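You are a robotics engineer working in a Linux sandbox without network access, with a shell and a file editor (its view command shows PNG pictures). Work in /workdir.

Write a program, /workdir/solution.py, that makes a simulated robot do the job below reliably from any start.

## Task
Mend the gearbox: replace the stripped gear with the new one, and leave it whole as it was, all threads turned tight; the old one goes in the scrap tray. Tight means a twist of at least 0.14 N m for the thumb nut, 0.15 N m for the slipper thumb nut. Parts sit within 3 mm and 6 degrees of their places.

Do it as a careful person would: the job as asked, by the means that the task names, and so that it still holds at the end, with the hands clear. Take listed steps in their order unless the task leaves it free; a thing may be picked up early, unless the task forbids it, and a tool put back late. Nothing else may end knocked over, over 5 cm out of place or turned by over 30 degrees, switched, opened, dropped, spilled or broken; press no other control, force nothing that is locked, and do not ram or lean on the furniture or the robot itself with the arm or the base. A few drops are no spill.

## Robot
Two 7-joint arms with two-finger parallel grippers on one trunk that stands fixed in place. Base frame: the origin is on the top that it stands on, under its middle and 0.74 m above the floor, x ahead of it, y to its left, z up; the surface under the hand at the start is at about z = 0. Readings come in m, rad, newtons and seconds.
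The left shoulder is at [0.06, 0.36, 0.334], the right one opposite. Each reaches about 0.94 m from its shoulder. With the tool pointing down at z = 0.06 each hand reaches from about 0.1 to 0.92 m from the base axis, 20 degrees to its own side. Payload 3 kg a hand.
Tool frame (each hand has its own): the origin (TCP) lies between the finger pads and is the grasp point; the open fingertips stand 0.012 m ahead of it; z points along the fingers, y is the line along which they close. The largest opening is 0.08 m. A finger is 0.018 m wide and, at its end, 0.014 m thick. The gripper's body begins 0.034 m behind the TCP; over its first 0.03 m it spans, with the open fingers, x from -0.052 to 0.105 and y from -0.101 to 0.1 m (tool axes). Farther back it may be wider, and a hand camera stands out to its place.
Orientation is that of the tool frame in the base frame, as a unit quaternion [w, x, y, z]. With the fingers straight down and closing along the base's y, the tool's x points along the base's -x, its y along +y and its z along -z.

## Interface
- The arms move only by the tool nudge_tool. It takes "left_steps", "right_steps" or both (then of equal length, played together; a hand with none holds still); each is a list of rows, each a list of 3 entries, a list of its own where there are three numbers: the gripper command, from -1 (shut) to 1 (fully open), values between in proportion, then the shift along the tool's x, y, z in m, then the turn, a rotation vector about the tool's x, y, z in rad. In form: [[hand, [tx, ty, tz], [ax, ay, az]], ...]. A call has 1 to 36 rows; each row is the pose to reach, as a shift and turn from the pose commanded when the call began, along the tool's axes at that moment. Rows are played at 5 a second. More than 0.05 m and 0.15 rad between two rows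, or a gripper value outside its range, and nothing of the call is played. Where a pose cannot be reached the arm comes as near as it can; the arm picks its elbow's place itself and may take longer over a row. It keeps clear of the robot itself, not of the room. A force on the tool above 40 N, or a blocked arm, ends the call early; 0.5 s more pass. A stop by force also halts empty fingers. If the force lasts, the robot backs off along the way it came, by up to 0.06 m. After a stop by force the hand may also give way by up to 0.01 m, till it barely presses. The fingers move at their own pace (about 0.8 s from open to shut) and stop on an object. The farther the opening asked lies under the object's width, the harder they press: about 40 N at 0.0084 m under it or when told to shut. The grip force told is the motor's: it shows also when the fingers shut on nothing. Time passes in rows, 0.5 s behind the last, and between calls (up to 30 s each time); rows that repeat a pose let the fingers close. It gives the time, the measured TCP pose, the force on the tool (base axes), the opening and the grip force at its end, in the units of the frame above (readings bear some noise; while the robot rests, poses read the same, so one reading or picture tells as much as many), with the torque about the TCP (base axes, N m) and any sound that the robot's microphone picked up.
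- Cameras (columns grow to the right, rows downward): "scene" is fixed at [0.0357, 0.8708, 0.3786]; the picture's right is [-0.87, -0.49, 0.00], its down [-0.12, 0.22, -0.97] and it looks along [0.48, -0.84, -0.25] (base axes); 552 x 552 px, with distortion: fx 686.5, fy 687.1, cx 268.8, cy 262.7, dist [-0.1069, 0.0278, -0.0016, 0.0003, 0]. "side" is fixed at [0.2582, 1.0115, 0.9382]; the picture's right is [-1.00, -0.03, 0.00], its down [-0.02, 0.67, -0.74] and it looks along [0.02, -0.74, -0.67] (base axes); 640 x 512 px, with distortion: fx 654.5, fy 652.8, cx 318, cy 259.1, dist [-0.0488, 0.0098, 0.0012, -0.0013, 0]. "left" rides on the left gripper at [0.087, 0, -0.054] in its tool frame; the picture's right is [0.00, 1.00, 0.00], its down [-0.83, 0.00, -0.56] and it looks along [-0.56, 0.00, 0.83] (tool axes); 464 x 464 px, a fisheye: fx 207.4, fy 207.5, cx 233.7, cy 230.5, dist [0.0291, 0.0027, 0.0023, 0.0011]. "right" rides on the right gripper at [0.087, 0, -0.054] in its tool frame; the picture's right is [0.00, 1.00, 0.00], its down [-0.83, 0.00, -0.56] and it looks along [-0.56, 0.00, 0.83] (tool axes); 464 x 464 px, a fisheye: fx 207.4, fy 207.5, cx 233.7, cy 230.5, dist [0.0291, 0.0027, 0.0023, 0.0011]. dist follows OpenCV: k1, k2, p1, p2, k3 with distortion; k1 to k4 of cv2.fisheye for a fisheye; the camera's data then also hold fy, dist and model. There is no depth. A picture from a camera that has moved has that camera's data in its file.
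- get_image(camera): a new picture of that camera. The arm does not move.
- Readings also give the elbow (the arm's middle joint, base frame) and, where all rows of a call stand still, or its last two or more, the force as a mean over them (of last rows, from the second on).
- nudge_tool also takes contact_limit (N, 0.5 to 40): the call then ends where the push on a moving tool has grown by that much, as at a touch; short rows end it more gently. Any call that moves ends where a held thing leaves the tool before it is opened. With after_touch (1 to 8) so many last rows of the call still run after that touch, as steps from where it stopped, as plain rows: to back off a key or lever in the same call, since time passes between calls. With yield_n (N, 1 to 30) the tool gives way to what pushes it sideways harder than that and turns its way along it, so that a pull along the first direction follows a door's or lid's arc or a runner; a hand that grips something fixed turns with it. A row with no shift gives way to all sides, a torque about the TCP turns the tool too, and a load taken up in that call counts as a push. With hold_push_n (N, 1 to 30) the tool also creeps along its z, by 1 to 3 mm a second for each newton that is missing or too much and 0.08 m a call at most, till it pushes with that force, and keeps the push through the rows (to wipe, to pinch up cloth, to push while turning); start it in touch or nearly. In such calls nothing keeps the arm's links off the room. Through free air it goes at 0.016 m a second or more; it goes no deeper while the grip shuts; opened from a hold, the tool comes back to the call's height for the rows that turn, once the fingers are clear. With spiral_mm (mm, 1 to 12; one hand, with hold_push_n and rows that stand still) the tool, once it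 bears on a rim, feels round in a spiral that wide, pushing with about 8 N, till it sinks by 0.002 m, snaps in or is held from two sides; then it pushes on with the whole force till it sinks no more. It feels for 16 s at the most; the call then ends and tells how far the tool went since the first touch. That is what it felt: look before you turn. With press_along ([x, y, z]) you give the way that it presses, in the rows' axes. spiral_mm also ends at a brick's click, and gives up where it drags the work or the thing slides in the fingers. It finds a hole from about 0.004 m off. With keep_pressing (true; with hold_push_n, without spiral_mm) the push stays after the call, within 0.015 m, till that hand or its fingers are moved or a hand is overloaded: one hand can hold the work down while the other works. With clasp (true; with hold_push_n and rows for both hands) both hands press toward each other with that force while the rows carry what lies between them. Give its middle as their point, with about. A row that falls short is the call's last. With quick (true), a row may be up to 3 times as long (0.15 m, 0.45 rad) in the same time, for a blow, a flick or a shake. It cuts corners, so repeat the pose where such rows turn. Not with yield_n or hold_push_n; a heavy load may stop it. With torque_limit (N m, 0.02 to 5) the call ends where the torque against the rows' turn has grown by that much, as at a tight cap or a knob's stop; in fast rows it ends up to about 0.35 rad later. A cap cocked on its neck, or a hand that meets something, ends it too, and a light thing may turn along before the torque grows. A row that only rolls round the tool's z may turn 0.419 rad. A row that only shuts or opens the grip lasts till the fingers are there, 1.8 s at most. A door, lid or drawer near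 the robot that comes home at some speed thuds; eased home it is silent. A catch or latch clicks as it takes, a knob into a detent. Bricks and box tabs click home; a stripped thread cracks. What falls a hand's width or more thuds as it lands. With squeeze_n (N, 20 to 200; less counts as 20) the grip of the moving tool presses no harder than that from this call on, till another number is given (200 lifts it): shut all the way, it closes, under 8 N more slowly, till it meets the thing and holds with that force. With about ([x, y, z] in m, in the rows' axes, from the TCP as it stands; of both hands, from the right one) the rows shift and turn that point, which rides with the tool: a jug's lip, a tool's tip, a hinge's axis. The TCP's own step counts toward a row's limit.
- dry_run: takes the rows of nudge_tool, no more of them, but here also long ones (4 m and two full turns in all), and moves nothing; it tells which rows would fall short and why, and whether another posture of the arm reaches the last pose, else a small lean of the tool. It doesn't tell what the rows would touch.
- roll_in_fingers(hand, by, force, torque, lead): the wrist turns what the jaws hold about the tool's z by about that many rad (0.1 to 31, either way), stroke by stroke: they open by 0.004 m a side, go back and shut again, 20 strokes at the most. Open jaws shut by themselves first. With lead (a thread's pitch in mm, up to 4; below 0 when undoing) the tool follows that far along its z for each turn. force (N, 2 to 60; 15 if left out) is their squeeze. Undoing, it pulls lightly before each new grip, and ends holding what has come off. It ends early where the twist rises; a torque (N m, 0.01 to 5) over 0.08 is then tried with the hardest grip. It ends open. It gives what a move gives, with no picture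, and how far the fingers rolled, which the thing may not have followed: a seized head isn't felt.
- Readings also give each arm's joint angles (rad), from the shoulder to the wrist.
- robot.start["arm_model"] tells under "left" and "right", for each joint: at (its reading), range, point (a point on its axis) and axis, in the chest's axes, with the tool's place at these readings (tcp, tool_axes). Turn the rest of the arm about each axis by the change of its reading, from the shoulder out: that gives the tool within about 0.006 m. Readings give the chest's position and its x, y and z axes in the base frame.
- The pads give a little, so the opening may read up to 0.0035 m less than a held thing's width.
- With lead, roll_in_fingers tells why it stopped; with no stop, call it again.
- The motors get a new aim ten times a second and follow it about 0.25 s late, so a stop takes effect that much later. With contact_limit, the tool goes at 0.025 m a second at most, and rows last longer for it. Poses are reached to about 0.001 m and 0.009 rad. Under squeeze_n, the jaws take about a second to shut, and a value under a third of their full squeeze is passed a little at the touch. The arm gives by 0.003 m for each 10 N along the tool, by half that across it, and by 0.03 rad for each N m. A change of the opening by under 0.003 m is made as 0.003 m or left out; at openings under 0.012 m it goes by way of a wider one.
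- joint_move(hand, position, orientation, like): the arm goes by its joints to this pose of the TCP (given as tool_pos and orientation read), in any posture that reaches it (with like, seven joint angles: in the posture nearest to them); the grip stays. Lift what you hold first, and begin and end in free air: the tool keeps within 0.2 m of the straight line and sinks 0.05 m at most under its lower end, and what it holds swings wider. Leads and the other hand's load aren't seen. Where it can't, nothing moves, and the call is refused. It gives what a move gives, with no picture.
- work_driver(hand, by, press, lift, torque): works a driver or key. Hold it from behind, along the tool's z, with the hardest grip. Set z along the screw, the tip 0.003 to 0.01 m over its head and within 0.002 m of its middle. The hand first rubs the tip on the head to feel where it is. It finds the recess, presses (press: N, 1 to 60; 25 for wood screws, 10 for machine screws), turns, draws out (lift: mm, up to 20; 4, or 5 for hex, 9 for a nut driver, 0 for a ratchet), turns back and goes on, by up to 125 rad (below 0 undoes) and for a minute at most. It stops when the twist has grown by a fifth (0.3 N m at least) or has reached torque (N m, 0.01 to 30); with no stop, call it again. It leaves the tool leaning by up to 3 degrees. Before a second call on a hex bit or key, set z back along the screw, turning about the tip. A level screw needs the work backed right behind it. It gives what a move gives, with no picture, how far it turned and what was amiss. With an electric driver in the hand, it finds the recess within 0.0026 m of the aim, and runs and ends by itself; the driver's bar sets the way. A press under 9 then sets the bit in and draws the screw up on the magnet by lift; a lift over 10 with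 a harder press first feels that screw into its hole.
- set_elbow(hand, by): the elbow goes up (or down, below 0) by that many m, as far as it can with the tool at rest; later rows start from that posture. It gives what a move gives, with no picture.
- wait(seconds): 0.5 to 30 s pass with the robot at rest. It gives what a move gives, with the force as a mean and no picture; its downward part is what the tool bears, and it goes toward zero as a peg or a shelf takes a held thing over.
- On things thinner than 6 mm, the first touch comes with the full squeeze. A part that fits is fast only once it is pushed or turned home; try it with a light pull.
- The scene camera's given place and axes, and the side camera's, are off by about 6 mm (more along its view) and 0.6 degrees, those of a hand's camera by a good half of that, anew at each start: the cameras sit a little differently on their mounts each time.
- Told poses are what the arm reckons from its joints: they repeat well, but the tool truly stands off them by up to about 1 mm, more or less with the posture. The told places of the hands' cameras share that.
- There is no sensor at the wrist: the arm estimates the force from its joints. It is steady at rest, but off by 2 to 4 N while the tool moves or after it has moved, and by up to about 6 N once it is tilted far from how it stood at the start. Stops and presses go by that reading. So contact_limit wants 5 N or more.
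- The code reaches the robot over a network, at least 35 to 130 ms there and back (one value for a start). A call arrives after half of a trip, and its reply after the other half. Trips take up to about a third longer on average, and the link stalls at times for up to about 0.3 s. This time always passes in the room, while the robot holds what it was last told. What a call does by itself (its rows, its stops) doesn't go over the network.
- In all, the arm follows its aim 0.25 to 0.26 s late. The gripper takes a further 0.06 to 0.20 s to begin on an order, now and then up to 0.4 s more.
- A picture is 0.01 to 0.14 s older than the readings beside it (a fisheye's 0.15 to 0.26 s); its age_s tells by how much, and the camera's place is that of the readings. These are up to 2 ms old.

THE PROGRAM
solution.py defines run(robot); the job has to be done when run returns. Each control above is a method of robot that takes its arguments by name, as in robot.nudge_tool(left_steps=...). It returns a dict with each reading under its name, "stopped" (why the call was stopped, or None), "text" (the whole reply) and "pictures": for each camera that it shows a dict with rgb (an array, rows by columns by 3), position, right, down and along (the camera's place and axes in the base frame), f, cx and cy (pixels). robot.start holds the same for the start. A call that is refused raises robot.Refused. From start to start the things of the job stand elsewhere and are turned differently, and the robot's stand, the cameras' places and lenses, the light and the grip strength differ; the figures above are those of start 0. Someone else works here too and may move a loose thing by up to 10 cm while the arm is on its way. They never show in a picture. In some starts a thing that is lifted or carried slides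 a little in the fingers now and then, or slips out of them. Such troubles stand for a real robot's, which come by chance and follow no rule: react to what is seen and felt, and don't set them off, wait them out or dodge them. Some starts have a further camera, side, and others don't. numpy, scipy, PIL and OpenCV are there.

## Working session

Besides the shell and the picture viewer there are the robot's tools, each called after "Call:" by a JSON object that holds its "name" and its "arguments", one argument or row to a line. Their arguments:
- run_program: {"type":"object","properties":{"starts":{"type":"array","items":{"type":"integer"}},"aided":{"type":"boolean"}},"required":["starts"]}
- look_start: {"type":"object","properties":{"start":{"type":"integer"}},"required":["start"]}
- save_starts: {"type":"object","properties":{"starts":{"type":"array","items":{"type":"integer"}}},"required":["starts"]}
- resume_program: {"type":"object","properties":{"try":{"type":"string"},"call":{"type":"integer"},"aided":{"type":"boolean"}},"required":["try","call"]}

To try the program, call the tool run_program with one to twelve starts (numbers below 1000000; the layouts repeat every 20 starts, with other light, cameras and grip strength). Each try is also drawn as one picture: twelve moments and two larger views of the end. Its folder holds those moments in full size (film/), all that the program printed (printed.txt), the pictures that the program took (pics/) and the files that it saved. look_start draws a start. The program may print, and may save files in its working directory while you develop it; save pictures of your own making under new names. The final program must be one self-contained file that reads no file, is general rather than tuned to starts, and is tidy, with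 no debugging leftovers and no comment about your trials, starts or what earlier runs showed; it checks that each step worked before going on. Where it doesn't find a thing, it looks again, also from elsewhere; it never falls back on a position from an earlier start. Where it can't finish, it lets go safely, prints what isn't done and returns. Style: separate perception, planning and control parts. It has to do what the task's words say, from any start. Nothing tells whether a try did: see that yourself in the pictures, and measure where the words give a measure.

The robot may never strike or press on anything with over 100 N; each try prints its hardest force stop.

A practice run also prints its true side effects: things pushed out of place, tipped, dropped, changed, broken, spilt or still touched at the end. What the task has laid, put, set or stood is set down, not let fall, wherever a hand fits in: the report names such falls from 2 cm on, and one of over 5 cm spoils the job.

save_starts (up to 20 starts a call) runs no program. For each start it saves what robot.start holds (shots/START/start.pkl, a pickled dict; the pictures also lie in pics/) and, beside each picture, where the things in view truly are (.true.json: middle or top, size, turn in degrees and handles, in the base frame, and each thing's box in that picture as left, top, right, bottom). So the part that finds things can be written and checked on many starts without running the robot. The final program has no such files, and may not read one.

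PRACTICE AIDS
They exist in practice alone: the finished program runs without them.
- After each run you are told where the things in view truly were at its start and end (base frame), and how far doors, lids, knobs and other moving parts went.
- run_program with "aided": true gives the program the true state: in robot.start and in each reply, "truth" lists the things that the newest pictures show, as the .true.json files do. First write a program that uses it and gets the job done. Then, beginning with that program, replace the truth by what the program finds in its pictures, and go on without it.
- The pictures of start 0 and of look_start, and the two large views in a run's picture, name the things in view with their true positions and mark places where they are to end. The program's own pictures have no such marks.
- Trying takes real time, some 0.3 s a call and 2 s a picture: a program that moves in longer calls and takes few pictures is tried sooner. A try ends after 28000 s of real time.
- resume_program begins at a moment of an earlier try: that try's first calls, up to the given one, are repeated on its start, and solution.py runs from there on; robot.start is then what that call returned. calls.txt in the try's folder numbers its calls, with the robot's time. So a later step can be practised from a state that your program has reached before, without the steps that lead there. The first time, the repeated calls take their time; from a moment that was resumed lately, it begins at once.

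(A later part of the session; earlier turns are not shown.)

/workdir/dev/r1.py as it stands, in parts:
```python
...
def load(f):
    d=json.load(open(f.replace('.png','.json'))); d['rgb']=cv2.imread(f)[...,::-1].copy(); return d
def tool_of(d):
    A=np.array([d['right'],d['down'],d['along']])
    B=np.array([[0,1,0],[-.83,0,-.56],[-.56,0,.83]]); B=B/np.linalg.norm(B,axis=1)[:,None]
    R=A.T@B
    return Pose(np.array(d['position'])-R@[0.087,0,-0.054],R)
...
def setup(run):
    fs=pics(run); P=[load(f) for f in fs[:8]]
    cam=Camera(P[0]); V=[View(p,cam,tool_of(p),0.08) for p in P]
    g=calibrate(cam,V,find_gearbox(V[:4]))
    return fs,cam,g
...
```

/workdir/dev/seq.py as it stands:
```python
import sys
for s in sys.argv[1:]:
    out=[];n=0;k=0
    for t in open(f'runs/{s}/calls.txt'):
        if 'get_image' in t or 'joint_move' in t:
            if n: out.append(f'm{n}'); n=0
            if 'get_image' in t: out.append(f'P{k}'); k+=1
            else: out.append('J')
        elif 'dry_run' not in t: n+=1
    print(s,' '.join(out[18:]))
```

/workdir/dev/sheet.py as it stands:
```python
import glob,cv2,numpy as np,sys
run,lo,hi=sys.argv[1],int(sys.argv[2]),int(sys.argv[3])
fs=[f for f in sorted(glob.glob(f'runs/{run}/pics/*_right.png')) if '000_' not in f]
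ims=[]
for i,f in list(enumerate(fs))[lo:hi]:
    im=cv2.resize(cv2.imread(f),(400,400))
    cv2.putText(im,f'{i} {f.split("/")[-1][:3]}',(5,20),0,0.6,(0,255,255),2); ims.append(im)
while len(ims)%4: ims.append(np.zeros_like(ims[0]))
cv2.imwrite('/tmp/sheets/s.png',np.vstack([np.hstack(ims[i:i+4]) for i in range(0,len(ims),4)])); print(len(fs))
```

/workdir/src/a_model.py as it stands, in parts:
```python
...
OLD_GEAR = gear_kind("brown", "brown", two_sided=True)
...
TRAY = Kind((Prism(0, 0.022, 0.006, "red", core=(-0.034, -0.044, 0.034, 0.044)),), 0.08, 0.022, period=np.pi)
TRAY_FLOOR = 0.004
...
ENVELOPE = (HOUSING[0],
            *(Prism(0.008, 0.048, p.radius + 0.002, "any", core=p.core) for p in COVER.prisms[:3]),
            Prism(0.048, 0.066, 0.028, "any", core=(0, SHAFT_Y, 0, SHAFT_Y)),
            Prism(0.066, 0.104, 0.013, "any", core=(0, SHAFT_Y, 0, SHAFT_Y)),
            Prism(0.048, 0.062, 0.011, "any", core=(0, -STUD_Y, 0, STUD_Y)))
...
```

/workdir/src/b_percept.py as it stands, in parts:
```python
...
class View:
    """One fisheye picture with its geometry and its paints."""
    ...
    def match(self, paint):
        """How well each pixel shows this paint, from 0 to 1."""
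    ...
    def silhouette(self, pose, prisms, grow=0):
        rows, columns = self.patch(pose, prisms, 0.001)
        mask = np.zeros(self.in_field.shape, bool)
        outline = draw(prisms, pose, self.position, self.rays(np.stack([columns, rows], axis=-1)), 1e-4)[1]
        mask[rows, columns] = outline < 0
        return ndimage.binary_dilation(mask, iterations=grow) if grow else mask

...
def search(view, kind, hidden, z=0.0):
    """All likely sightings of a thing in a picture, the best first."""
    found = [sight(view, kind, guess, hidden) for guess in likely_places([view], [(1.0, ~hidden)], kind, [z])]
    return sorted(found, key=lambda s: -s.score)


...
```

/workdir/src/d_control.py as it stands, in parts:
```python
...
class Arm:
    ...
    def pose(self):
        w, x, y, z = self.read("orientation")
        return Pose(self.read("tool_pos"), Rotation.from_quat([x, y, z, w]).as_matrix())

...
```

Call:
{"name": "run_program", "arguments": {
  "starts": [260,261,262,263,264,265,266,267,268,269,270,271]
}}

```text
start 260: the program ran to its end; ended at 1011 s after 587 calls; force stops 0; side effects: none; picture: runs/040_start260/film.png
truly, at the start (base frame, m): differential gear middle [0.31, 0.194, 0.034], turned -90.0 degrees; new gear middle [0.335, 0.323, 0.009], turned 172.0 degrees; gear cover middle [0.31, 0.165, 0.037], turned -90.0 degrees; slipper spur gear middle [0.31, 0.131, 0.062], turned -90.0 degrees; pressure plate middle [0.31, 0.131, 0.071], turned -90.0 degrees; slipper spring middle [0.31, 0.131, 0.083], turned -90.0 degrees; thumb nut middle [0.31, 0.24, 0.055], turned -90.0 degrees; thumb nut middle [0.31, 0.09, 0.055], turned -90.0 degrees; slipper thumb nut middle [0.31, 0.131, 0.097], turned -90.0 degrees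; scrap tray top [0.359, -0.05, 0.004], turned 129.0 degrees; gearbox leaflet middle [0.594, 0.204, 0.133], turned -85.0 degrees; scrap tray middle [0.359, -0.05, 0.011], turned 129.0 degrees; red lead middle [0.425, -0.194, 0.003]; red plug middle [0.447, -0.27, 0.006], turned -179.0 degrees; orange t-shirt middle [0.601, 0.59, 0.039], its own corners (two of the hem, then the upper outer ends) [[0.682, 0.585, 0.006], [0.606, 0.567, 0.005], [0.585, 0.688, 0.005], [0.662, 0.517, 0.007]], the middle of its top edge [0.511, 0.643, 0.005], 17% lying open; red plug middle [0.403, -0.27, 0.006], turned -179.0 degrees
truly, at the end (base frame, m): differential gear middle [0.31, 0.194, 0.034], turned -90.0 degrees; new gear middle [0.31, 0.154, 0.031], turned -137.0 degrees; gear cover middle [0.31, 0.165, 0.037], turned -90.0 degrees; slipper spur gear middle [0.31, 0.131, 0.062], turned -75.0 degrees; pressure plate middle [0.31, 0.131, 0.071], turned -89.0 degrees; slipper spring middle [0.31, 0.129, 0.083], turned -90.0 degrees; thumb nut middle [0.31, 0.24, 0.055], turned -31.0 degrees; thumb nut middle [0.31, 0.09, 0.055], turned -70.0 degrees; slipper thumb nut middle [0.31, 0.131, 0.097], turned 113.0 degrees; stripped gear middle [0.358, -0.051, 0.013], turned -121.0 degrees; scrap tray top [0.359, -0.05, 0.004], turned 129.0 degrees; scrap tray middle [0.359, -0.05, 0.011], turned 129.0 degrees; black lead middle [0.335, -0.194, 0.003]; red lead middle [0.425, -0.194, 0.003]; white lead middle [0.245, -0.194, 0.003]; black plug middle [0.357, -0.27, 0.006], turned -179.0 degrees
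Starting over with the inner slipper plate: the fingers are empty.
The gearbox is mended and the stripped gear is in the scrap tray.

start 261: the program ran to its end; ended at 988 s after 537 calls; force stops 0; side effects: none; picture: runs/040_start261/film.png
truly, at the start (base frame, m): differential gear middle [0.31, 0.294, 0.034], turned -90.0 degrees; new gear middle [0.17, 0.014, 0.009], turned -155.0 degrees; gear cover middle [0.31, 0.265, 0.037], turned -90.0 degrees; slipper spur gear middle [0.31, 0.231, 0.062], turned -90.0 degrees; pressure plate middle [0.31, 0.231, 0.071], turned -90.0 degrees; slipper spring middle [0.31, 0.231, 0.083], turned -90.0 degrees; thumb nut middle [0.31, 0.34, 0.055], turned -90.0 degrees; thumb nut middle [0.31, 0.19, 0.055], turned -90.0 degrees; slipper thumb nut middle [0.31, 0.231, 0.097], turned -90.0 degrees; scrap tray top [0.159, 0.178, 0.004], turned 112.0 degrees; gearbox leaflet middle [0.53, 0.287, 0.133], turned -86.0 degrees; red lead middle [0.425, -0.094, 0.003]; orange t-shirt middle [0.601, 0.69, 0.039], its own corners (two of the hem, then the upper outer ends) [[0.681, 0.686, 0.006], [0.606, 0.667, 0.005], [0.584, 0.789, 0.005], [0.662, 0.617, 0.007]], the middle of its top edge [0.51, 0.743, 0.005], 17% lying open; red plug middle [0.447, -0.17, 0.006], turned -179.0 degrees; black lead middle [0.335, -0.094, 0.003]; red plug middle [0.403, -0.17, 0.006], turned -179.0 degrees
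truly, at the end (base frame, m): differential gear middle [0.31, 0.294, 0.034], turned -90.0 degrees; new gear middle [0.31, 0.254, 0.031], turned -65.0 degrees; gear cover middle [0.31, 0.266, 0.037], turned -90.0 degrees; slipper spur gear middle [0.31, 0.231, 0.062], turned -90.0 degrees; pressure plate middle [0.31, 0.231, 0.071], turned -90.0 degrees; slipper spring middle [0.311, 0.23, 0.083], turned -90.0 degrees; thumb nut middle [0.31, 0.34, 0.055], turned 112.0 degrees; thumb nut middle [0.31, 0.19, 0.055], turned -81.0 degrees; slipper thumb nut middle [0.31, 0.231, 0.097], turned 68.0 degrees; stripped gear middle [0.157, 0.179, 0.013], turned -178.0 degrees; scrap tray top [0.159, 0.178, 0.004], turned 112.0 degrees; scrap tray middle [0.159, 0.178, 0.011], turned 112.0 degrees; white lead middle [0.245, -0.094, 0.003]; black lead middle [0.335, -0.094, 0.003]; gearbox leaflet middle [0.53, 0.287, 0.133], turned -86.0 degrees; white plug middle [0.223, -0.168, 0.006], turned -137.0 degrees
The gearbox is mended and the stripped gear is in the scrap tray.

start 262: the program ran to its end; ended at 950 s after 530 calls; force stops 0; side effects: none; picture: runs/040_start262/film.png
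truly, at the start (base frame, m): differential gear middle [0.31, 0.194, 0.034], turned -90.0 degrees; new gear middle [0.373, 0.014, 0.009], turned -7.0 degrees; gear cover middle [0.31, 0.165, 0.037], turned -90.0 degrees; slipper spur gear middle [0.31, 0.131, 0.062], turned -90.0 degrees; pressure plate middle [0.31, 0.131, 0.071], turned -90.0 degrees; slipper spring middle [0.31, 0.131, 0.083], turned -90.0 degrees; thumb nut middle [0.31, 0.24, 0.055], turned -90.0 degrees; thumb nut middle [0.31, 0.09, 0.055], turned -90.0 degrees; slipper thumb nut middle [0.31, 0.131, 0.097], turned -90.0 degrees; scrap tray top [0.126, 0.023, 0.004], turned -165.0 degrees; gearbox leaflet middle [0.565, 0.112, 0.133], turned -85.0 degrees; orange t-shirt middle [0.601, 0.59, 0.039], its own corners (two of the hem, then the upper outer ends) [[0.682, 0.585, 0.006], [0.606, 0.567, 0.005], [0.585, 0.688, 0.005], [0.662, 0.517, 0.007]], the middle of its top edge [0.511, 0.643, 0.005], 17% lying open; laundry tub middle [0.61, 0.6, 0.045], turned -90.0 degrees; red lead middle [0.425, -0.194, 0.003]; black lead middle [0.335, -0.194, 0.003]; red plug middle [0.447, -0.27, 0.006], turned -179.0 degrees
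truly, at the end (base frame, m): differential gear middle [0.31, 0.194, 0.034], turned -90.0 degrees; new gear middle [0.31, 0.154, 0.031], turned -68.0 degrees; gear cover middle [0.31, 0.165, 0.037], turned -90.0 degrees; slipper spur gear middle [0.31, 0.131, 0.062], turned -90.0 degrees; pressure plate middle [0.31, 0.131, 0.071], turned -90.0 degrees; slipper spring middle [0.31, 0.129, 0.083], turned -108.0 degrees; thumb nut middle [0.31, 0.24, 0.055], turned 127.0 degrees; thumb nut middle [0.31, 0.09, 0.055], turned -73.0 degrees; slipper thumb nut middle [0.31, 0.131, 0.097], turned 69.0 degrees; stripped gear middle [0.125, 0.024, 0.013], turned -55.0 degrees; scrap tray top [0.126, 0.023, 0.004], turned -165.0 degrees; scrap tray middle [0.126, 0.023, 0.011], turned -165.0 degrees; white lead middle [0.245, -0.194, 0.003]; black lead middle [0.335, -0.194, 0.003]; white plug middle [0.223, -0.268, 0.006], turned -137.0 degrees; white plug middle [0.267, -0.268, 0.006], turned -148.0 degrees
Starting over with the stripped gear: the stripped gear is not in the scrap tray.
The gearbox is mended and the stripped gear is in the scrap tray.

start 263: the program ran to its end; ended at 908 s after 519 calls; force stops 0; side effects: none; picture: runs/040_start263/film.png
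truly, at the start (base frame, m): differential gear middle [0.31, 0.194, 0.034], turned -90.0 degrees; new gear middle [0.248, 0.193, 0.009], turned -81.0 degrees; gear cover middle [0.31, 0.165, 0.037], turned -90.0 degrees; slipper spur gear middle [0.31, 0.131, 0.062], turned -90.0 degrees; pressure plate middle [0.31, 0.131, 0.071], turned -90.0 degrees; slipper spring middle [0.31, 0.131, 0.083], turned -90.0 degrees; thumb nut middle [0.31, 0.24, 0.055], turned -90.0 degrees; thumb nut middle [0.31, 0.09, 0.055], turned -90.0 degrees; slipper thumb nut middle [0.31, 0.131, 0.097], turned -90.0 degrees; scrap tray top [0.373, -0.002, 0.004], turned 39.0 degrees; gearbox leaflet middle [0.586, 0.159, 0.133], turned -90.0 degrees; scrap tray middle [0.373, -0.002, 0.011], turned 39.0 degrees; red lead middle [0.425, -0.194, 0.003]; orange t-shirt middle [0.601, 0.59, 0.039], its own corners (two of the hem, then the upper outer ends) [[0.682, 0.585, 0.006], [0.606, 0.567, 0.005], [0.585, 0.688, 0.005], [0.662, 0.517, 0.007]], the middle of its top edge [0.511, 0.643, 0.005], 17% lying open; red plug middle [0.447, -0.27, 0.006], turned -179.0 degrees; laundry tub middle [0.61, 0.6, 0.045], turned -90.0 degrees
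truly, at the end (base frame, m): differential gear middle [0.31, 0.194, 0.034], turned -90.0 degrees; new gear middle [0.31, 0.154, 0.031], turned -171.0 degrees; gear cover middle [0.31, 0.165, 0.037], turned -90.0 degrees; slipper spur gear middle [0.31, 0.131, 0.062], turned -75.0 degrees; pressure plate middle [0.31, 0.131, 0.071], turned -90.0 degrees; slipper spring middle [0.311, 0.13, 0.083], turned -91.0 degrees; thumb nut middle [0.31, 0.24, 0.055], turned -43.0 degrees; thumb nut middle [0.31, 0.09, 0.055], turned -39.0 degrees; slipper thumb nut middle [0.31, 0.131, 0.097], turned 128.0 degrees; stripped gear middle [0.372, -0.002, 0.013], turned -51.0 degrees; scrap tray top [0.373, -0.002, 0.004], turned 39.0 degrees; scrap tray middle [0.373, -0.002, 0.011], turned 39.0 degrees; black lead middle [0.335, -0.194, 0.003]; red lead middle [0.425, -0.194, 0.003]; gearbox leaflet middle [0.586, 0.159, 0.133], turned -90.0 degrees; white lead middle [0.245, -0.194, 0.003]
The gearbox is mended and the stripped gear is in the scrap tray.

start 264: the program ran to its end; ended at 930 s after 508 calls; force stops 0; side effects: none; picture: runs/040_start264/film.png
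truly, at the start (base frame, m): differential gear middle [0.31, 0.194, 0.034], turned -90.0 degrees; new gear middle [0.334, -0.125, 0.009], turned -105.0 degrees; gear cover middle [0.31, 0.165, 0.037], turned -90.0 degrees; inner slipper plate middle [0.31, 0.131, 0.053], turned -90.0 degrees; slipper spur gear middle [0.31, 0.131, 0.062], turned -90.0 degrees; pressure plate middle [0.31, 0.131, 0.071], turned -90.0 degrees; slipper spring middle [0.31, 0.131, 0.083], turned -90.0 degrees; thumb nut middle [0.31, 0.24, 0.055], turned -90.0 degrees; thumb nut middle [0.31, 0.09, 0.055], turned -90.0 degrees; slipper thumb nut middle [0.31, 0.131, 0.097], turned -90.0 degrees; scrap tray top [0.156, 0.082, 0.004], turned -75.0 degrees; gearbox leaflet middle [0.494, 0.112, 0.133], turned -89.0 degrees; orange t-shirt middle [0.601, 0.59, 0.039], its own corners (two of the hem, then the upper outer ends) [[0.681, 0.586, 0.006], [0.606, 0.567, 0.005], [0.584, 0.689, 0.005], [0.662, 0.517, 0.007]], the middle of its top edge [0.511, 0.643, 0.005], 17% lying open; laundry tub middle [0.61, 0.6, 0.045], turned -90.0 degrees
truly, at the end (base frame, m): differential gear middle [0.31, 0.194, 0.034], turned -90.0 degrees; new gear middle [0.31, 0.154, 0.031], turned -75.0 degrees; gear cover middle [0.31, 0.165, 0.037], turned -90.0 degrees; inner slipper plate middle [0.31, 0.131, 0.053], turned -90.0 degrees; slipper spur gear middle [0.31, 0.131, 0.062], turned -105.0 degrees; pressure plate middle [0.31, 0.131, 0.071], turned -75.0 degrees; slipper spring middle [0.309, 0.13, 0.083], turned -105.0 degrees; thumb nut middle [0.31, 0.24, 0.055], turned -9.0 degrees; thumb nut middle [0.31, 0.09, 0.055], turned -37.0 degrees; slipper thumb nut middle [0.31, 0.131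, 0.097], turned 46.0 degrees; stripped gear middle [0.157, 0.083, 0.013], turned -166.0 degrees; scrap tray top [0.156, 0.082, 0.004], turned -75.0 degrees; scrap tray middle [0.156, 0.082, 0.011], turned -75.0 degrees; gearbox leaflet middle [0.494, 0.112, 0.133], turned -89.0 degrees; white lead middle [0.245, -0.194, 0.003]; black lead middle [0.335, -0.194, 0.003]
The gearbox is mended and the stripped gear is in the scrap tray.

start 265: the program ran to its end; ended at 915 s after 500 calls; force stops 0; side effects: none; picture: runs/040_start265/film.png
truly, at the start (base frame, m): differential gear middle [0.31, 0.194, 0.034], turned -90.0 degrees; new gear middle [0.153, -0.083, 0.009], turned 113.0 degrees; gear cover middle [0.31, 0.165, 0.037], turned -90.0 degrees; slipper spur gear middle [0.31, 0.131, 0.062], turned -90.0 degrees; pressure plate middle [0.31, 0.131, 0.071], turned -90.0 degrees; slipper spring middle [0.31, 0.131, 0.083], turned -90.0 degrees; thumb nut middle [0.31, 0.24, 0.055], turned -90.0 degrees; thumb nut middle [0.31, 0.09, 0.055], turned -90.0 degrees; slipper thumb nut middle [0.31, 0.131, 0.097], turned -90.0 degrees; scrap tray top [0.164, 0.103, 0.004], turned -21.0 degrees; gearbox leaflet middle [0.546, 0.109, 0.133], turned -90.0 degrees; red lead middle [0.425, -0.194, 0.003]; orange t-shirt middle [0.601, 0.59, 0.039], its own corners (two of the hem, then the upper outer ends) [[0.681, 0.586, 0.006], [0.606, 0.567, 0.005], [0.584, 0.689, 0.005], [0.662, 0.517, 0.007]], the middle of its top edge [0.511, 0.643, 0.005], 17% lying open; red plug middle [0.447, -0.27, 0.006], turned -179.0 degrees; black lead middle [0.335, -0.194, 0.003]; laundry tub middle [0.61, 0.6, 0.045], turned -90.0 degrees
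truly, at the end (base frame, m): differential gear middle [0.31, 0.194, 0.034], turned -90.0 degrees; new gear middle [0.31, 0.154, 0.031], turned -142.0 degrees; gear cover middle [0.31, 0.165, 0.037], turned -90.0 degrees; slipper spur gear middle [0.31, 0.131, 0.062], turned -104.0 degrees; pressure plate middle [0.31, 0.131, 0.071], turned -90.0 degrees; slipper spring middle [0.31, 0.129, 0.083], turned -86.0 degrees; thumb nut middle [0.31, 0.24, 0.055], turned 139.0 degrees; thumb nut middle [0.31, 0.09, 0.055], turned -77.0 degrees; slipper thumb nut middle [0.31, 0.131, 0.097], turned 99.0 degrees; stripped gear middle [0.165, 0.104, 0.013], turned -131.0 degrees; scrap tray top [0.164, 0.103, 0.004], turned -21.0 degrees; scrap tray middle [0.164, 0.103, 0.011], turned -21.0 degrees; white lead middle [0.245, -0.194, 0.003]; gearbox leaflet middle [0.546, 0.109, 0.133], turned -90.0 degrees; black lead middle [0.335, -0.194, 0.003]; white plug middle [0.223, -0.268, 0.006], turned -137.0 degrees
The gearbox is mended and the stripped gear is in the scrap tray.

start 266: the program ran to its end; ended at 957 s after 512 calls; force stops 0; side effects: none; picture: runs/040_start266/film.png
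truly, at the start (base frame, m): differential gear middle [0.31, 0.194, 0.034], turned -90.0 degrees; new gear middle [0.193, -0.02, 0.009], turned 63.0 degrees; gear cover middle [0.31, 0.165, 0.037], turned -90.0 degrees; inner slipper plate middle [0.31, 0.131, 0.053], turned -90.0 degrees; slipper spur gear middle [0.31, 0.131, 0.062], turned -90.0 degrees; pressure plate middle [0.31, 0.131, 0.071], turned -90.0 degrees; slipper spring middle [0.31, 0.131, 0.083], turned -90.0 degrees; thumb nut middle [0.31, 0.24, 0.055], turned -90.0 degrees; thumb nut middle [0.31, 0.09, 0.055], turned -90.0 degrees; slipper thumb nut middle [0.31, 0.131, 0.097], turned -90.0 degrees; scrap tray top [0.313, -0.042, 0.004], turned 115.0 degrees; gearbox leaflet middle [0.581, 0.098, 0.133], turned -94.0 degrees; orange t-shirt middle [0.601, 0.59, 0.039], its own corners (two of the hem, then the upper outer ends) [[0.682, 0.585, 0.006], [0.606, 0.567, 0.005], [0.585, 0.688, 0.005], [0.662, 0.517, 0.007]], the middle of its top edge [0.511, 0.643, 0.005], 17% lying open; laundry tub middle [0.61, 0.6, 0.045], turned -90.0 degrees; scrap tray middle [0.313, -0.042, 0.011], turned 115.0 degrees; red lead middle [0.425, -0.194, 0.003]
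truly, at the end (base frame, m): differential gear middle [0.31, 0.194, 0.034], turned -90.0 degrees; new gear middle [0.31, 0.154, 0.031], turned 173.0 degrees; gear cover middle [0.31, 0.165, 0.037], turned -90.0 degrees; inner slipper plate middle [0.31, 0.131, 0.053], turned -120.0 degrees; slipper spur gear middle [0.31, 0.131, 0.062], turned -69.0 degrees; pressure plate middle [0.31, 0.131, 0.071], turned -89.0 degrees; slipper spring middle [0.311, 0.129, 0.083], turned -105.0 degrees; thumb nut middle [0.31, 0.24, 0.055], turned -36.0 degrees; thumb nut middle [0.31, 0.09, 0.055], turned -55.0 degrees; slipper thumb nut middle [0.31, 0.131, 0.097], turned 135.0 degrees; stripped gear middle [0.314, -0.042, 0.013], turned -135.0 degrees; scrap tray top [0.313, -0.042, 0.004], turned 115.0 degrees; scrap tray middle [0.313, -0.042, 0.011], turned 115.0 degrees; black lead middle [0.335, -0.194, 0.003]; white lead middle [0.245, -0.194, 0.003]; red lead middle [0.425, -0.194, 0.003]
The gearbox is mended and the stripped gear is in the scrap tray.

start 267: the program ran to its end; ended at 924 s after 546 calls; force stops 0; side effects: none; picture: runs/040_start267/film.png
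truly, at the start (base frame, m): differential gear middle [0.31, 0.244, 0.034], turned -90.0 degrees; new gear middle [0.291, -0.124, 0.009], turned -76.0 degrees; gear cover middle [0.31, 0.215, 0.037], turned -90.0 degrees; slipper spur gear middle [0.31, 0.181, 0.062], turned -90.0 degrees; pressure plate middle [0.31, 0.181, 0.071], turned -90.0 degrees; slipper spring middle [0.31, 0.181, 0.083], turned -90.0 degrees; thumb nut middle [0.31, 0.29, 0.055], turned -90.0 degrees; thumb nut middle [0.31, 0.14, 0.055], turned -90.0 degrees; slipper thumb nut middle [0.31, 0.181, 0.097], turned -90.0 degrees; scrap tray top [0.301, 0.0, 0.004], turned -25.0 degrees; gearbox leaflet middle [0.609, 0.267, 0.133], turned -91.0 degrees; red lead middle [0.425, -0.144, 0.003]; scrap tray middle [0.301, 0.0, 0.011], turned -25.0 degrees; orange t-shirt middle [0.601, 0.64, 0.039], its own corners (two of the hem, then the upper outer ends) [[0.681, 0.636, 0.006], [0.606, 0.617, 0.005], [0.584, 0.739, 0.005], [0.662, 0.567, 0.007]], the middle of its top edge [0.511, 0.693, 0.005], 17% lying open; red plug middle [0.447, -0.22, 0.006], turned -179.0 degrees
truly, at the end (base frame, m): differential gear middle [0.31, 0.244, 0.034], turned -90.0 degrees; new gear middle [0.31, 0.204, 0.031], turned 15.0 degrees; gear cover middle [0.31, 0.215, 0.037], turned -90.0 degrees; slipper spur gear middle [0.31, 0.181, 0.062], turned -90.0 degrees; pressure plate middle [0.31, 0.181, 0.071], turned -90.0 degrees; slipper spring middle [0.311, 0.18, 0.083], turned -90.0 degrees; thumb nut middle [0.31, 0.29, 0.055], turned 43.0 degrees; thumb nut middle [0.31, 0.14, 0.055], turned -68.0 degrees; slipper thumb nut middle [0.31, 0.181, 0.097], turned 140.0 degrees; stripped gear middle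 [0.301, 0.001, 0.013], turned -95.0 degrees; scrap tray top [0.301, 0.0, 0.004], turned -25.0 degrees; scrap tray middle [0.301, 0.0, 0.011], turned -25.0 degrees; black lead middle [0.335, -0.144, 0.003]; white lead middle [0.245, -0.144, 0.003]; red lead middle [0.425, -0.144, 0.003]; black plug middle [0.313, -0.22, 0.006], turned -179.0 degrees
The gearbox is mended and the stripped gear is in the scrap tray.

start 268: the program ran to its end; ended at 951 s after 568 calls; force stops 0; side effects: none; picture: runs/040_start268/film.png
truly, at the start (base frame, m): differential gear middle [0.26, 0.244, 0.034], turned -90.0 degrees; new gear middle [0.089, 0.166, 0.009], turned -137.0 degrees; gear cover middle [0.26, 0.215, 0.037], turned -90.0 degrees; inner slipper plate middle [0.26, 0.181, 0.053], turned -90.0 degrees; slipper spur gear middle [0.26, 0.181, 0.062], turned -90.0 degrees; pressure plate middle [0.26, 0.181, 0.071], turned -90.0 degrees; slipper spring middle [0.26, 0.181, 0.083], turned -90.0 degrees; thumb nut middle [0.26, 0.29, 0.055], turned -90.0 degrees; thumb nut middle [0.26, 0.14, 0.055], turned -90.0 degrees; slipper thumb nut middle [0.26, 0.181, 0.097], turned -90.0 degrees; scrap tray top [0.239, -0.023, 0.004], turned 41.0 degrees; gearbox leaflet middle [0.502, 0.165, 0.133], turned -75.0 degrees; orange t-shirt middle [0.551, 0.64, 0.039], its own corners (two of the hem, then the upper outer ends) [[0.631, 0.636, 0.006], [0.556, 0.617, 0.005], [0.534, 0.739, 0.005], [0.612, 0.567, 0.007]], the middle of its top edge [0.461, 0.693, 0.005], 17% lying open; laundry tub middle [0.56, 0.65, 0.045], turned -90.0 degrees
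truly, at the end (base frame, m): differential gear middle [0.26, 0.244, 0.034], turned -90.0 degrees; new gear middle [0.26, 0.204, 0.031], turned 88.0 degrees; gear cover middle [0.26, 0.215, 0.037], turned -90.0 degrees; inner slipper plate middle [0.26, 0.181, 0.053], turned -89.0 degrees; slipper spur gear middle [0.26, 0.181, 0.062], turned -88.0 degrees; pressure plate middle [0.26, 0.181, 0.071], turned -89.0 degrees; slipper spring middle [0.26, 0.18, 0.083], turned -90.0 degrees; thumb nut middle [0.26, 0.29, 0.055], turned 156.0 degrees; thumb nut middle [0.26, 0.14, 0.055], turned -99.0 degrees; slipper thumb nut middle [0.26, 0.181, 0.097], turned 139.0 degrees; stripped gear middle [0.239, -0.023, 0.013], turned -69.0 degrees; scrap tray top [0.239, -0.023, 0.004], turned 41.0 degrees; scrap tray middle [0.239, -0.023, 0.011], turned 41.0 degrees; white lead middle [0.195, -0.144, 0.003]; black lead middle [0.285, -0.144, 0.003]; red lead middle [0.375, -0.144, 0.003]
Starting over with the thumb nut by the differential: the fingers are empty.
The gearbox is mended and the stripped gear is in the scrap tray.

start 269: the program ran to its end; ended at 924 s after 496 calls; force stops 0; side effects: none; picture: runs/040_start269/film.png
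truly, at the start (base frame, m): differential gear middle [0.26, 0.194, 0.034], turned -90.0 degrees; new gear middle [0.204, 0.003, 0.009], turned 83.0 degrees; gear cover middle [0.26, 0.165, 0.037], turned -90.0 degrees; slipper spur gear middle [0.26, 0.131, 0.062], turned -90.0 degrees; pressure plate middle [0.26, 0.131, 0.071], turned -90.0 degrees; slipper spring middle [0.26, 0.131, 0.083], turned -90.0 degrees; thumb nut middle [0.26, 0.24, 0.055], turned -90.0 degrees; thumb nut middle [0.26, 0.09, 0.055], turned -90.0 degrees; slipper thumb nut middle [0.26, 0.131, 0.097], turned -90.0 degrees; scrap tray top [0.096, 0.164, 0.004], turned 64.0 degrees; gearbox leaflet middle [0.516, 0.189, 0.133], turned -86.0 degrees; orange t-shirt middle [0.551, 0.59, 0.039], its own corners (two of the hem, then the upper outer ends) [[0.632, 0.585, 0.006], [0.556, 0.567, 0.005], [0.535, 0.688, 0.005], [0.612, 0.517, 0.007]], the middle of its top edge [0.461, 0.643, 0.005], 17% lying open; laundry tub middle [0.56, 0.6, 0.045], turned -90.0 degrees
truly, at the end (base frame, m): differential gear middle [0.26, 0.194, 0.034], turned -90.0 degrees; new gear middle [0.26, 0.154, 0.031], turned -13.0 degrees; gear cover middle [0.26, 0.165, 0.037], turned -90.0 degrees; slipper spur gear middle [0.26, 0.131, 0.062], turned -90.0 degrees; pressure plate middle [0.26, 0.131, 0.071], turned -91.0 degrees; slipper spring middle [0.258, 0.131, 0.083], turned -75.0 degrees; thumb nut middle [0.26, 0.24, 0.055], turned 78.0 degrees; thumb nut middle [0.26, 0.09, 0.055], turned -67.0 degrees; slipper thumb nut middle [0.26, 0.131, 0.097], turned 102.0 degrees; stripped gear middle [0.095, 0.165, 0.013], turned -46.0 degrees; scrap tray top [0.096, 0.164, 0.004], turned 64.0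 degrees; scrap tray middle [0.096, 0.164, 0.011], turned 64.0 degrees; white lead middle [0.195, -0.194, 0.003]; gearbox leaflet middle [0.516, 0.189, 0.133], turned -86.0 degrees
The gearbox is mended and the stripped gear is in the scrap tray.

start 270: the program ran to its end; ended at 922 s after 584 calls; force stops 0; side effects: none; picture: runs/040_start270/film.png
truly, at the start (base frame, m): differential gear middle [0.31, 0.244, 0.034], turned -90.0 degrees; new gear middle [0.199, 0.076, 0.009], turned -8.0 degrees; gear cover middle [0.31, 0.215, 0.037], turned -90.0 degrees; slipper spur gear middle [0.31, 0.181, 0.062], turned -90.0 degrees; pressure plate middle [0.31, 0.181, 0.071], turned -90.0 degrees; slipper spring middle [0.31, 0.181, 0.083], turned -90.0 degrees; thumb nut middle [0.31, 0.29, 0.055], turned -90.0 degrees; thumb nut middle [0.31, 0.14, 0.055], turned -90.0 degrees; slipper thumb nut middle [0.31, 0.181, 0.097], turned -90.0 degrees; scrap tray top [0.369, -0.019, 0.004], turned 96.0 degrees; gearbox leaflet middle [0.609, 0.206, 0.133], turned -91.0 degrees; scrap tray middle [0.369, -0.019, 0.011], turned 96.0 degrees
truly, at the end (base frame, m): differential gear middle [0.31, 0.244, 0.034], turned -90.0 degrees; new gear middle [0.31, 0.204, 0.031], turned 51.0 degrees; gear cover middle [0.31, 0.215, 0.037], turned -90.0 degrees; inner slipper plate middle [0.31, 0.181, 0.053], turned -104.0 degrees; slipper spur gear middle [0.31, 0.181, 0.062], turned -90.0 degrees; pressure plate middle [0.31, 0.181, 0.071], turned -60.0 degrees; slipper spring middle [0.31, 0.18, 0.083], turned -90.0 degrees; thumb nut middle [0.31, 0.29, 0.055], turned -25.0 degrees; thumb nut middle [0.31, 0.14, 0.055], turned -63.0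 degrees; slipper thumb nut middle [0.31, 0.181, 0.097], turned 161.0 degrees; stripped gear middle [0.37, -0.019, 0.013], turned -155.0 degrees; scrap tray top [0.369, -0.019, 0.004], turned 96.0 degrees; scrap tray middle [0.369, -0.019, 0.011], turned 96.0 degrees; black lead middle [0.335, -0.144, 0.003]; red lead middle [0.425, -0.144, 0.003]; white lead middle [0.245, -0.144, 0.003]
The gearbox is mended and the stripped gear is in the scrap tray.

start 271: the program ran to its end; ended at 903 s after 491 calls; force stops 0; side effects: none; picture: runs/040_start271/film.png
truly, at the start (base frame, m): differential gear middle [0.31, 0.194, 0.034], turned -90.0 degrees; new gear middle [0.424, 0.21, 0.009], turned 83.0 degrees; gear cover middle [0.31, 0.165, 0.037], turned -90.0 degrees; slipper spur gear middle [0.31, 0.131, 0.062], turned -90.0 degrees; pressure plate middle [0.31, 0.131, 0.071], turned -90.0 degrees; slipper spring middle [0.31, 0.131, 0.083], turned -90.0 degrees; thumb nut middle [0.31, 0.24, 0.055], turned -90.0 degrees; thumb nut middle [0.31, 0.09, 0.055], turned -90.0 degrees; slipper thumb nut middle [0.31, 0.131, 0.097], turned -90.0 degrees; scrap tray top [0.403, -0.061, 0.004], turned 172.0 degrees; gearbox leaflet middle [0.595, 0.131, 0.133], turned -93.0 degrees; orange t-shirt middle [0.601, 0.59, 0.039], its own corners (two of the hem, then the upper outer ends) [[0.682, 0.585, 0.006], [0.606, 0.567, 0.005], [0.585, 0.688, 0.005], [0.662, 0.517, 0.007]], the middle of its top edge [0.511, 0.643, 0.005], 17% lying open; scrap tray middle [0.403, -0.061, 0.011], turned 172.0 degrees; laundry tub middle [0.61, 0.6, 0.045], turned -90.0 degrees; red lead middle [0.425, -0.194, 0.003]; red plug middle [0.447, -0.27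, 0.006], turned -179.0 degrees
truly, at the end (base frame, m): differential gear middle [0.31, 0.194, 0.034], turned -90.0 degrees; new gear middle [0.31, 0.154, 0.031], turned 39.0 degrees; gear cover middle [0.31, 0.165, 0.037], turned -90.0 degrees; inner slipper plate middle [0.31, 0.131, 0.053], turned 165.0 degrees; slipper spur gear middle [0.31, 0.131, 0.062], turned -95.0 degrees; pressure plate middle [0.31, 0.131, 0.071], turned -75.0 degrees; slipper spring middle [0.311, 0.13, 0.083], turned -91.0 degrees; thumb nut middle [0.31, 0.24, 0.055], turned 125.0 degrees; thumb nut middle [0.31, 0.09, 0.055], turned -96.0 degrees; slipper thumb nut middle [0.31, 0.131, 0.097], turned -141.0 degrees; stripped gear middle [0.403, -0.062, 0.013], turned -119.0 degrees; scrap tray top [0.403, -0.061, 0.004], turned 172.0 degrees; scrap tray middle [0.403, -0.061, 0.011], turned 172.0 degrees; red lead middle [0.425, -0.194, 0.003]; black lead middle [0.335, -0.194, 0.003]; red plug middle [0.403, -0.27, 0.006], turned -179.0 degrees
The gearbox is mended and the stripped gear is in the scrap tray.
```

```bash
cd /workdir && python3 dev/seq.py 040_start260 040_start262 040_start268; python3 dev/sheet.py 040_start262 16 24; cp /tmp/sheets/s.png /tmp/sheets/s262.png; cat > dev/r5.py <<'E'
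import sys
sys.path.insert(0,'/workdir/dev')
from r1 import *
run=sys.argv[1]; fs,cam,g=setup(run)
for i in map(int,sys.argv[2:]):
    p=load(fs[i]); v=View(p,cam,tool_of(p),0.04); hidden=v.blind|v.silhouette(g,ENVELOPE,grow=1)
    for n,k,z,h in (('tray',TRAY,0,hidden),('old',OLD_GEAR,TRAY_FLOOR,v.blind)):
        for s in search(v,k,h,z)[:2]: print(i,n,np.round(s.pose.position*1e3,1),'y%.0f L%.2f A%.2f T%.2f S%.2f'%(np.degrees(s.pose.yaw),s.likeness,s.apart,s.on_table,s.seen))
E
python3 dev/r5.py 040_start262 16 17
```

```text
040_start260 m20 P8 m11 P9 m11 P10 m11 P11 m11 P12 m25 P13 m38 P14 m11 P15 m11 P16 m4 P17 m2 P18 m10 P19 m2 P20 m10 P21 m2 P22 m47 P23 m2 P24 m40 P25 m2 P26 m7 P27 m1 P28 m1 P29 m1 P30 m1 P31 m1 P32 m3 P33 m3 P34 m4 P35 m12 P36 m2 P37 m10 P38 m2 P39 m10 P40 m2 P41 m10 P42 m2 P43 m36 P44 m1 P45 m1 P46 m1 P47
040_start262 m20 P8 m11 P9 m11 P10 m11 P11 m11 P12 m24 P13 m39 P14 m11 P15 m11 P16 m4 P17 m3 P18 m1 P19 m1 P20 m1 P21 m2 P22 m10 P23 m2 P24 m11 P25 m2 P26 m52 P27 m2 P28 m36 P29 m2 P30 m10 P31 m2 P32 m10 P33 m2 P34 m10 P35 m2 P36 m10 P37 m2 P38 m35 P39 m1 P40 m1 P41 m1 P42
040_start268 m20 P8 m11 P9 m11 P10 m11 P11 m13 P12 m24 P13 m38 P14 m11 P15 m11 P16 m4 P17 m2 P18 m10 P19 m2 P20 m11 P21 m2 P22 m47 P23 m2 P24 m7 P25 m1 P26 m1 P27 m1 P28 m1 P29 m1 P30 m1 P31 m1 P32 m2 P33 m36 P34 m2 P35 m10 P36 m4 P37 m10 P38 m2 P39 m10 P40 m2 P41 m10 P42 m2 P43 m36 P44 m1 P45 m1 P46 m1 P47
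43
16 tray [125.5  23.5   0. ] y105 L0.69 A1.00 T1.00 S1.00
16 tray [125.5  23.3   0. ] y105 L0.69 A1.00 T1.00 S1.00
16 old [  3.4 160.9   4. ] y-0 L0.85 A0.51 T0.06 S1.00
16 old [ 20.8 141.5   4. ] y-0 L0.85 A0.48 T0.07 S1.00
17 tray [125.6  23.6   0. ] y105 L0.53 A1.00 T1.00 S1.00
17 tray [125.6  23.6   0. ] y105 L0.53 A1.00 T1.00 S1.00
17 old [125.  24.   4.] y-0 L0.80 A0.99 T0.00 S1.00
17 old [346.7 338.5   4. ] y-0 L0.67 A0.79 T0.48 S0.00
```

View /tmp/sheets/s262.png

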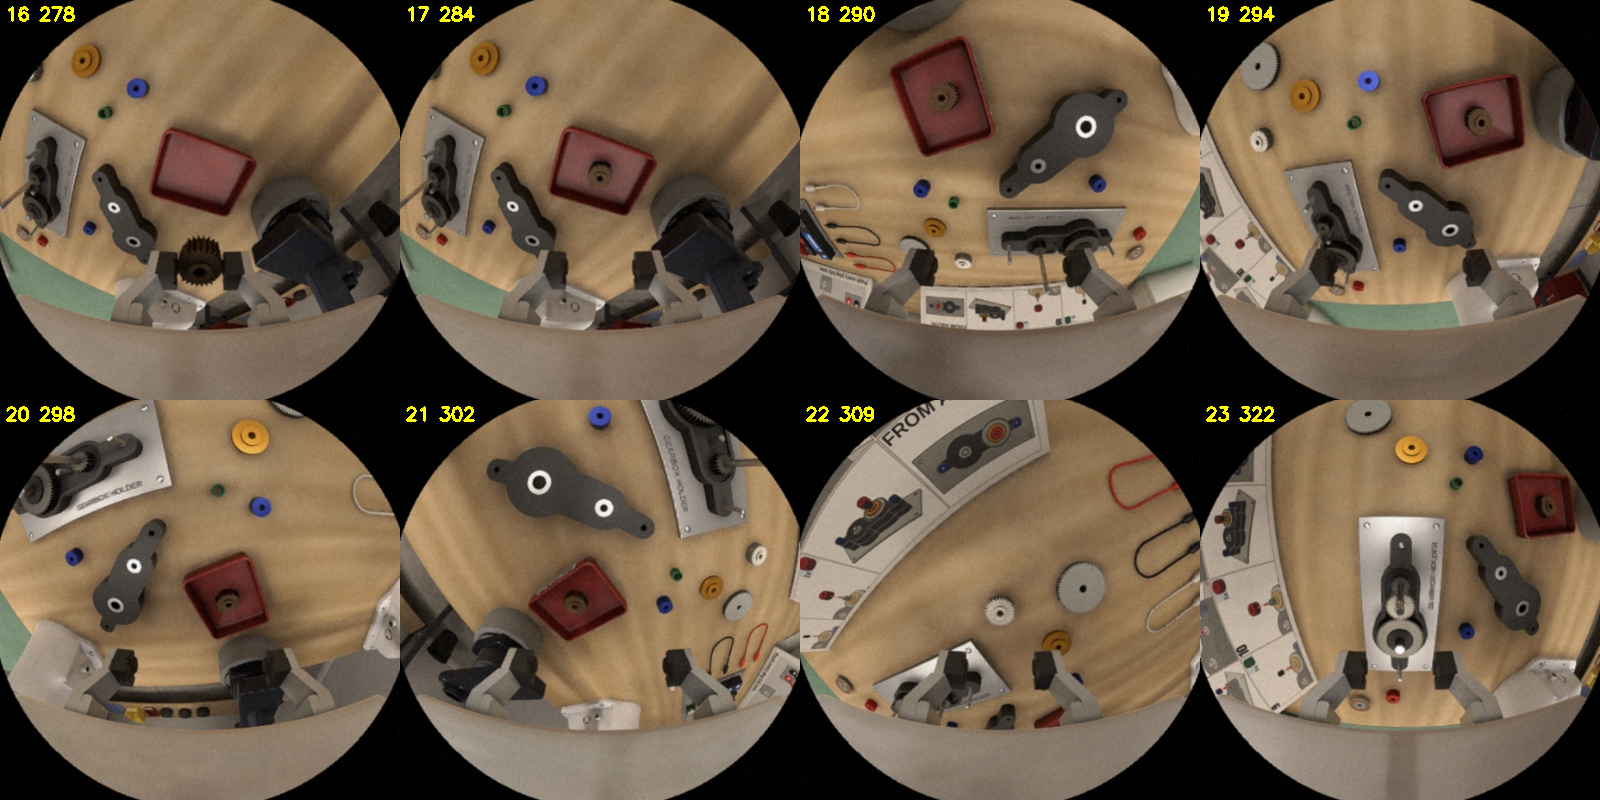

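```bash
cd /workdir && cat > dev/r6.py <<'E'
import sys
sys.path.insert(0,'/workdir/dev')
from r1 import *
from multiprocessing import Pool
def one(run):
    fs,cam,g=setup(run); out=[]; place=None
    for i in (16,17,len(fs)-1):
        p=load(fs[i]); v=View(p,cam,tool_of(p),0.04); hidden=v.blind|v.silhouette(g,ENVELOPE,grow=1)
        S=[s for s in search(v,TRAY,hidden) if s.seen>0.7][:1]
        for s in S:
            m=v.silhouette(s.pose,TRAY.prisms)&(v.match('red')<0.5)
            out.append('%d L%.2f A%.2f'%(i,s.likeness,s.apart)+(' '+str(np.percentile(v.colour[m],[20,50,80],axis=0).round(2).T.tolist()) if i==16 and s.likeness<0.85 else ''))
        if i>16:
            S=[s for s in search(v,OLD_GEAR,v.blind,TRAY_FLOOR) if S and np.linalg.norm(s.pose.position-S[0].pose.position)<0.03][:1]
            out+=['gear L%.2f'%s.likeness for s in S]
    return run,out
if __name__=='__main__':
    with Pool(2) as P:
        for run,out in P.imap(one,sys.argv[1:]): print(run,' | '.join(out),flush=True)
E
OMP_NUM_THREADS=1 python3 dev/r6.py $(cd runs; ls -d 035_* 036_* 040_* | grep -v 229)
```

```text
035_start200 16 L0.96 A1.00 | 17 L0.88 A1.00 | gear L0.92 | 38 L0.88 A1.00 | gear L0.96
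035_start201 16 L0.96 A1.00 | 17 L0.88 A1.00 | gear L0.94 | 47 L0.87 A1.00 | gear L0.94
035_start202 16 L0.95 A1.00 | 17 L0.86 A1.00 | gear L0.96 | 38 L0.87 A1.00 | gear L0.95
035_start203 16 L0.95 A1.00 | 17 L0.86 A1.00 | gear L0.84 | 58 L0.90 A1.00 | gear L0.91
035_start204 44 L0.88 A1.00 | gear L0.98
035_start205 16 L0.91 A0.99 | 17 L0.70 A1.00 | gear L0.72 | 38 L0.87 A1.00 | gear L0.82
035_start206 16 L0.96 A0.98 | 17 L0.90 A1.00 | gear L0.93 | 38 L0.89 A1.00 | gear L0.94
035_start207 16 L0.96 A0.97 | 17 L0.87 A1.00 | gear L0.89 | 43 L0.89 A1.00 | gear L0.95
035_start208 16 L0.95 A1.00 | 17 L0.86 A1.00 | gear L0.93 | 38 L0.90 A1.00 | gear L0.92
035_start209 16 L0.95 A0.99 | 54 L0.89 A1.00 | gear L0.96
035_start210 16 L0.97 A0.99 | 17 L0.90 A1.00 | gear L0.93 | 38 L0.90 A1.00 | gear L0.94
035_start211 16 L0.96 A1.00 | 17 L0.89 A1.00 | gear L0.94 | 57 L0.89 A1.00 | gear L0.94
036_start212 16 L0.97 A0.99 | 17 L0.89 A1.00 | gear L0.93 | 38 L0.90 A1.00 | gear L0.94
036_start213 16 L0.87 A1.00 | 17 L0.67 A1.00 | gear L0.87 | 60 L0.90 A1.00 | gear L0.94
036_start214 16 L0.96 A1.00 | 17 L0.90 A1.00 | gear L0.96 | 38 L0.90 A1.00 | gear L0.96
036_start215 16 L0.96 A0.99 | 17 L0.87 A1.00 | gear L0.92 | 38 L0.89 A1.00 | gear L0.92
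036_start216 16 L0.94 A1.00 | 17 L0.86 A1.00 | gear L0.98 | 38 L0.90 A1.00 | gear L0.95
036_start217 16 L0.96 A1.00 | 17 L0.89 A1.00 | gear L0.93 | 47 L0.88 A1.00 | gear L0.91
036_start218 16 L0.97 A1.00 | 17 L0.89 A1.00 | gear L0.95 | 38 L0.89 A1.00 | gear L0.95
036_start219 16 L0.97 A0.98 | 17 L0.89 A1.00 | gear L0.97 | 38 L0.90 A1.00 | gear L0.96
036_start223 16 L0.93 A1.00 | 17 L0.84 A1.00 | gear L0.86 | 38 L0.90 A1.00 | gear L0.94
036_start226 16 L0.97 A1.00 | 17 L0.88 A1.00 | gear L0.94 | 38 L0.90 A1.00 | gear L0.93
036_start227 16 L0.96 A0.99 | 17 L0.88 A1.00 | gear L0.93 | 38 L0.89 A1.00 | gear L0.94
040_start260 16 L0.96 A1.00 | 17 L0.90 A1.00 | gear L0.94 | 47 L0.89 A1.00 | gear L0.91
040_start261 16 L0.96 A0.99 | 17 L0.88 A1.00 | gear L0.97 | 38 L0.87 A1.00 | gear L0.94
040_start262 16 L0.69 A1.00 [[0.34, 0.36, 0.38], [-0.03, -0.02, -0.01], [-0.28, -0.21, -0.09]] | 17 L0.53 A1.00 | gear L0.80 | 42 L0.86 A1.00 | gear L0.84
040_start263 16 L0.95 A1.00 | 17 L0.87 A1.00 | gear L0.94 | 38 L0.90 A1.00 | gear L0.96
040_start264 16 L0.94 A1.00 | 17 L0.85 A1.00 | gear L0.93 | 38 L0.86 A1.00 | gear L0.92
040_start265 16 L0.94 A1.00 | 17 L0.88 A1.00 | gear L0.93 | 38 L0.87 A1.00 | gear L0.91
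040_start266 16 L0.96 A0.99 | 17 L0.89 A1.00 | gear L0.94 | 38 L0.90 A1.00 | gear L0.95
040_start267 16 L0.95 A0.99 | 17 L0.86 A1.00 | gear L0.91 | 38 L0.88 A1.00 | gear L0.95
040_start268 16 L0.94 A1.00 | 17 L0.87 A1.00 | gear L0.87 | 47 L0.89 A1.00 | gear L0.94
040_start269 16 L0.89 A1.00 | 17 L0.76 A1.00 | gear L0.96 | 38 L0.88 A1.00 | gear L0.96
040_start270 16 L0.97 A0.98 | 17 L0.90 A1.00 | gear L0.95 | 38 L0.89 A1.00 | gear L0.94
040_start271 16 L0.95 A1.00 | 17 L0.89 A1.00 | gear L0.88 | 38 L0.88 A1.00 | gear L0.87
```

```bash
cd /workdir && ls && wc -l solution.py src/*.py && cmp solution.py keep/solution_040.py && echo same && ls tries 2>/dev/null | tail -5; ls -d */ 
```

```text
__pycache__
build.sh
dev
keep
lay.py
m_scene.png
m_side.png
mont.py
pics
runs
shots
solution.py
src
start0
t1.png
t2.png
  1779 solution.py
   255 src/a_model.py
   555 src/b_percept.py
   248 src/c_plan.py
   258 src/d_control.py
   463 src/e_job.py
  3558 total
same
__pycache__/
dev/
keep/
pics/
runs/
shots/
src/
start0/
```

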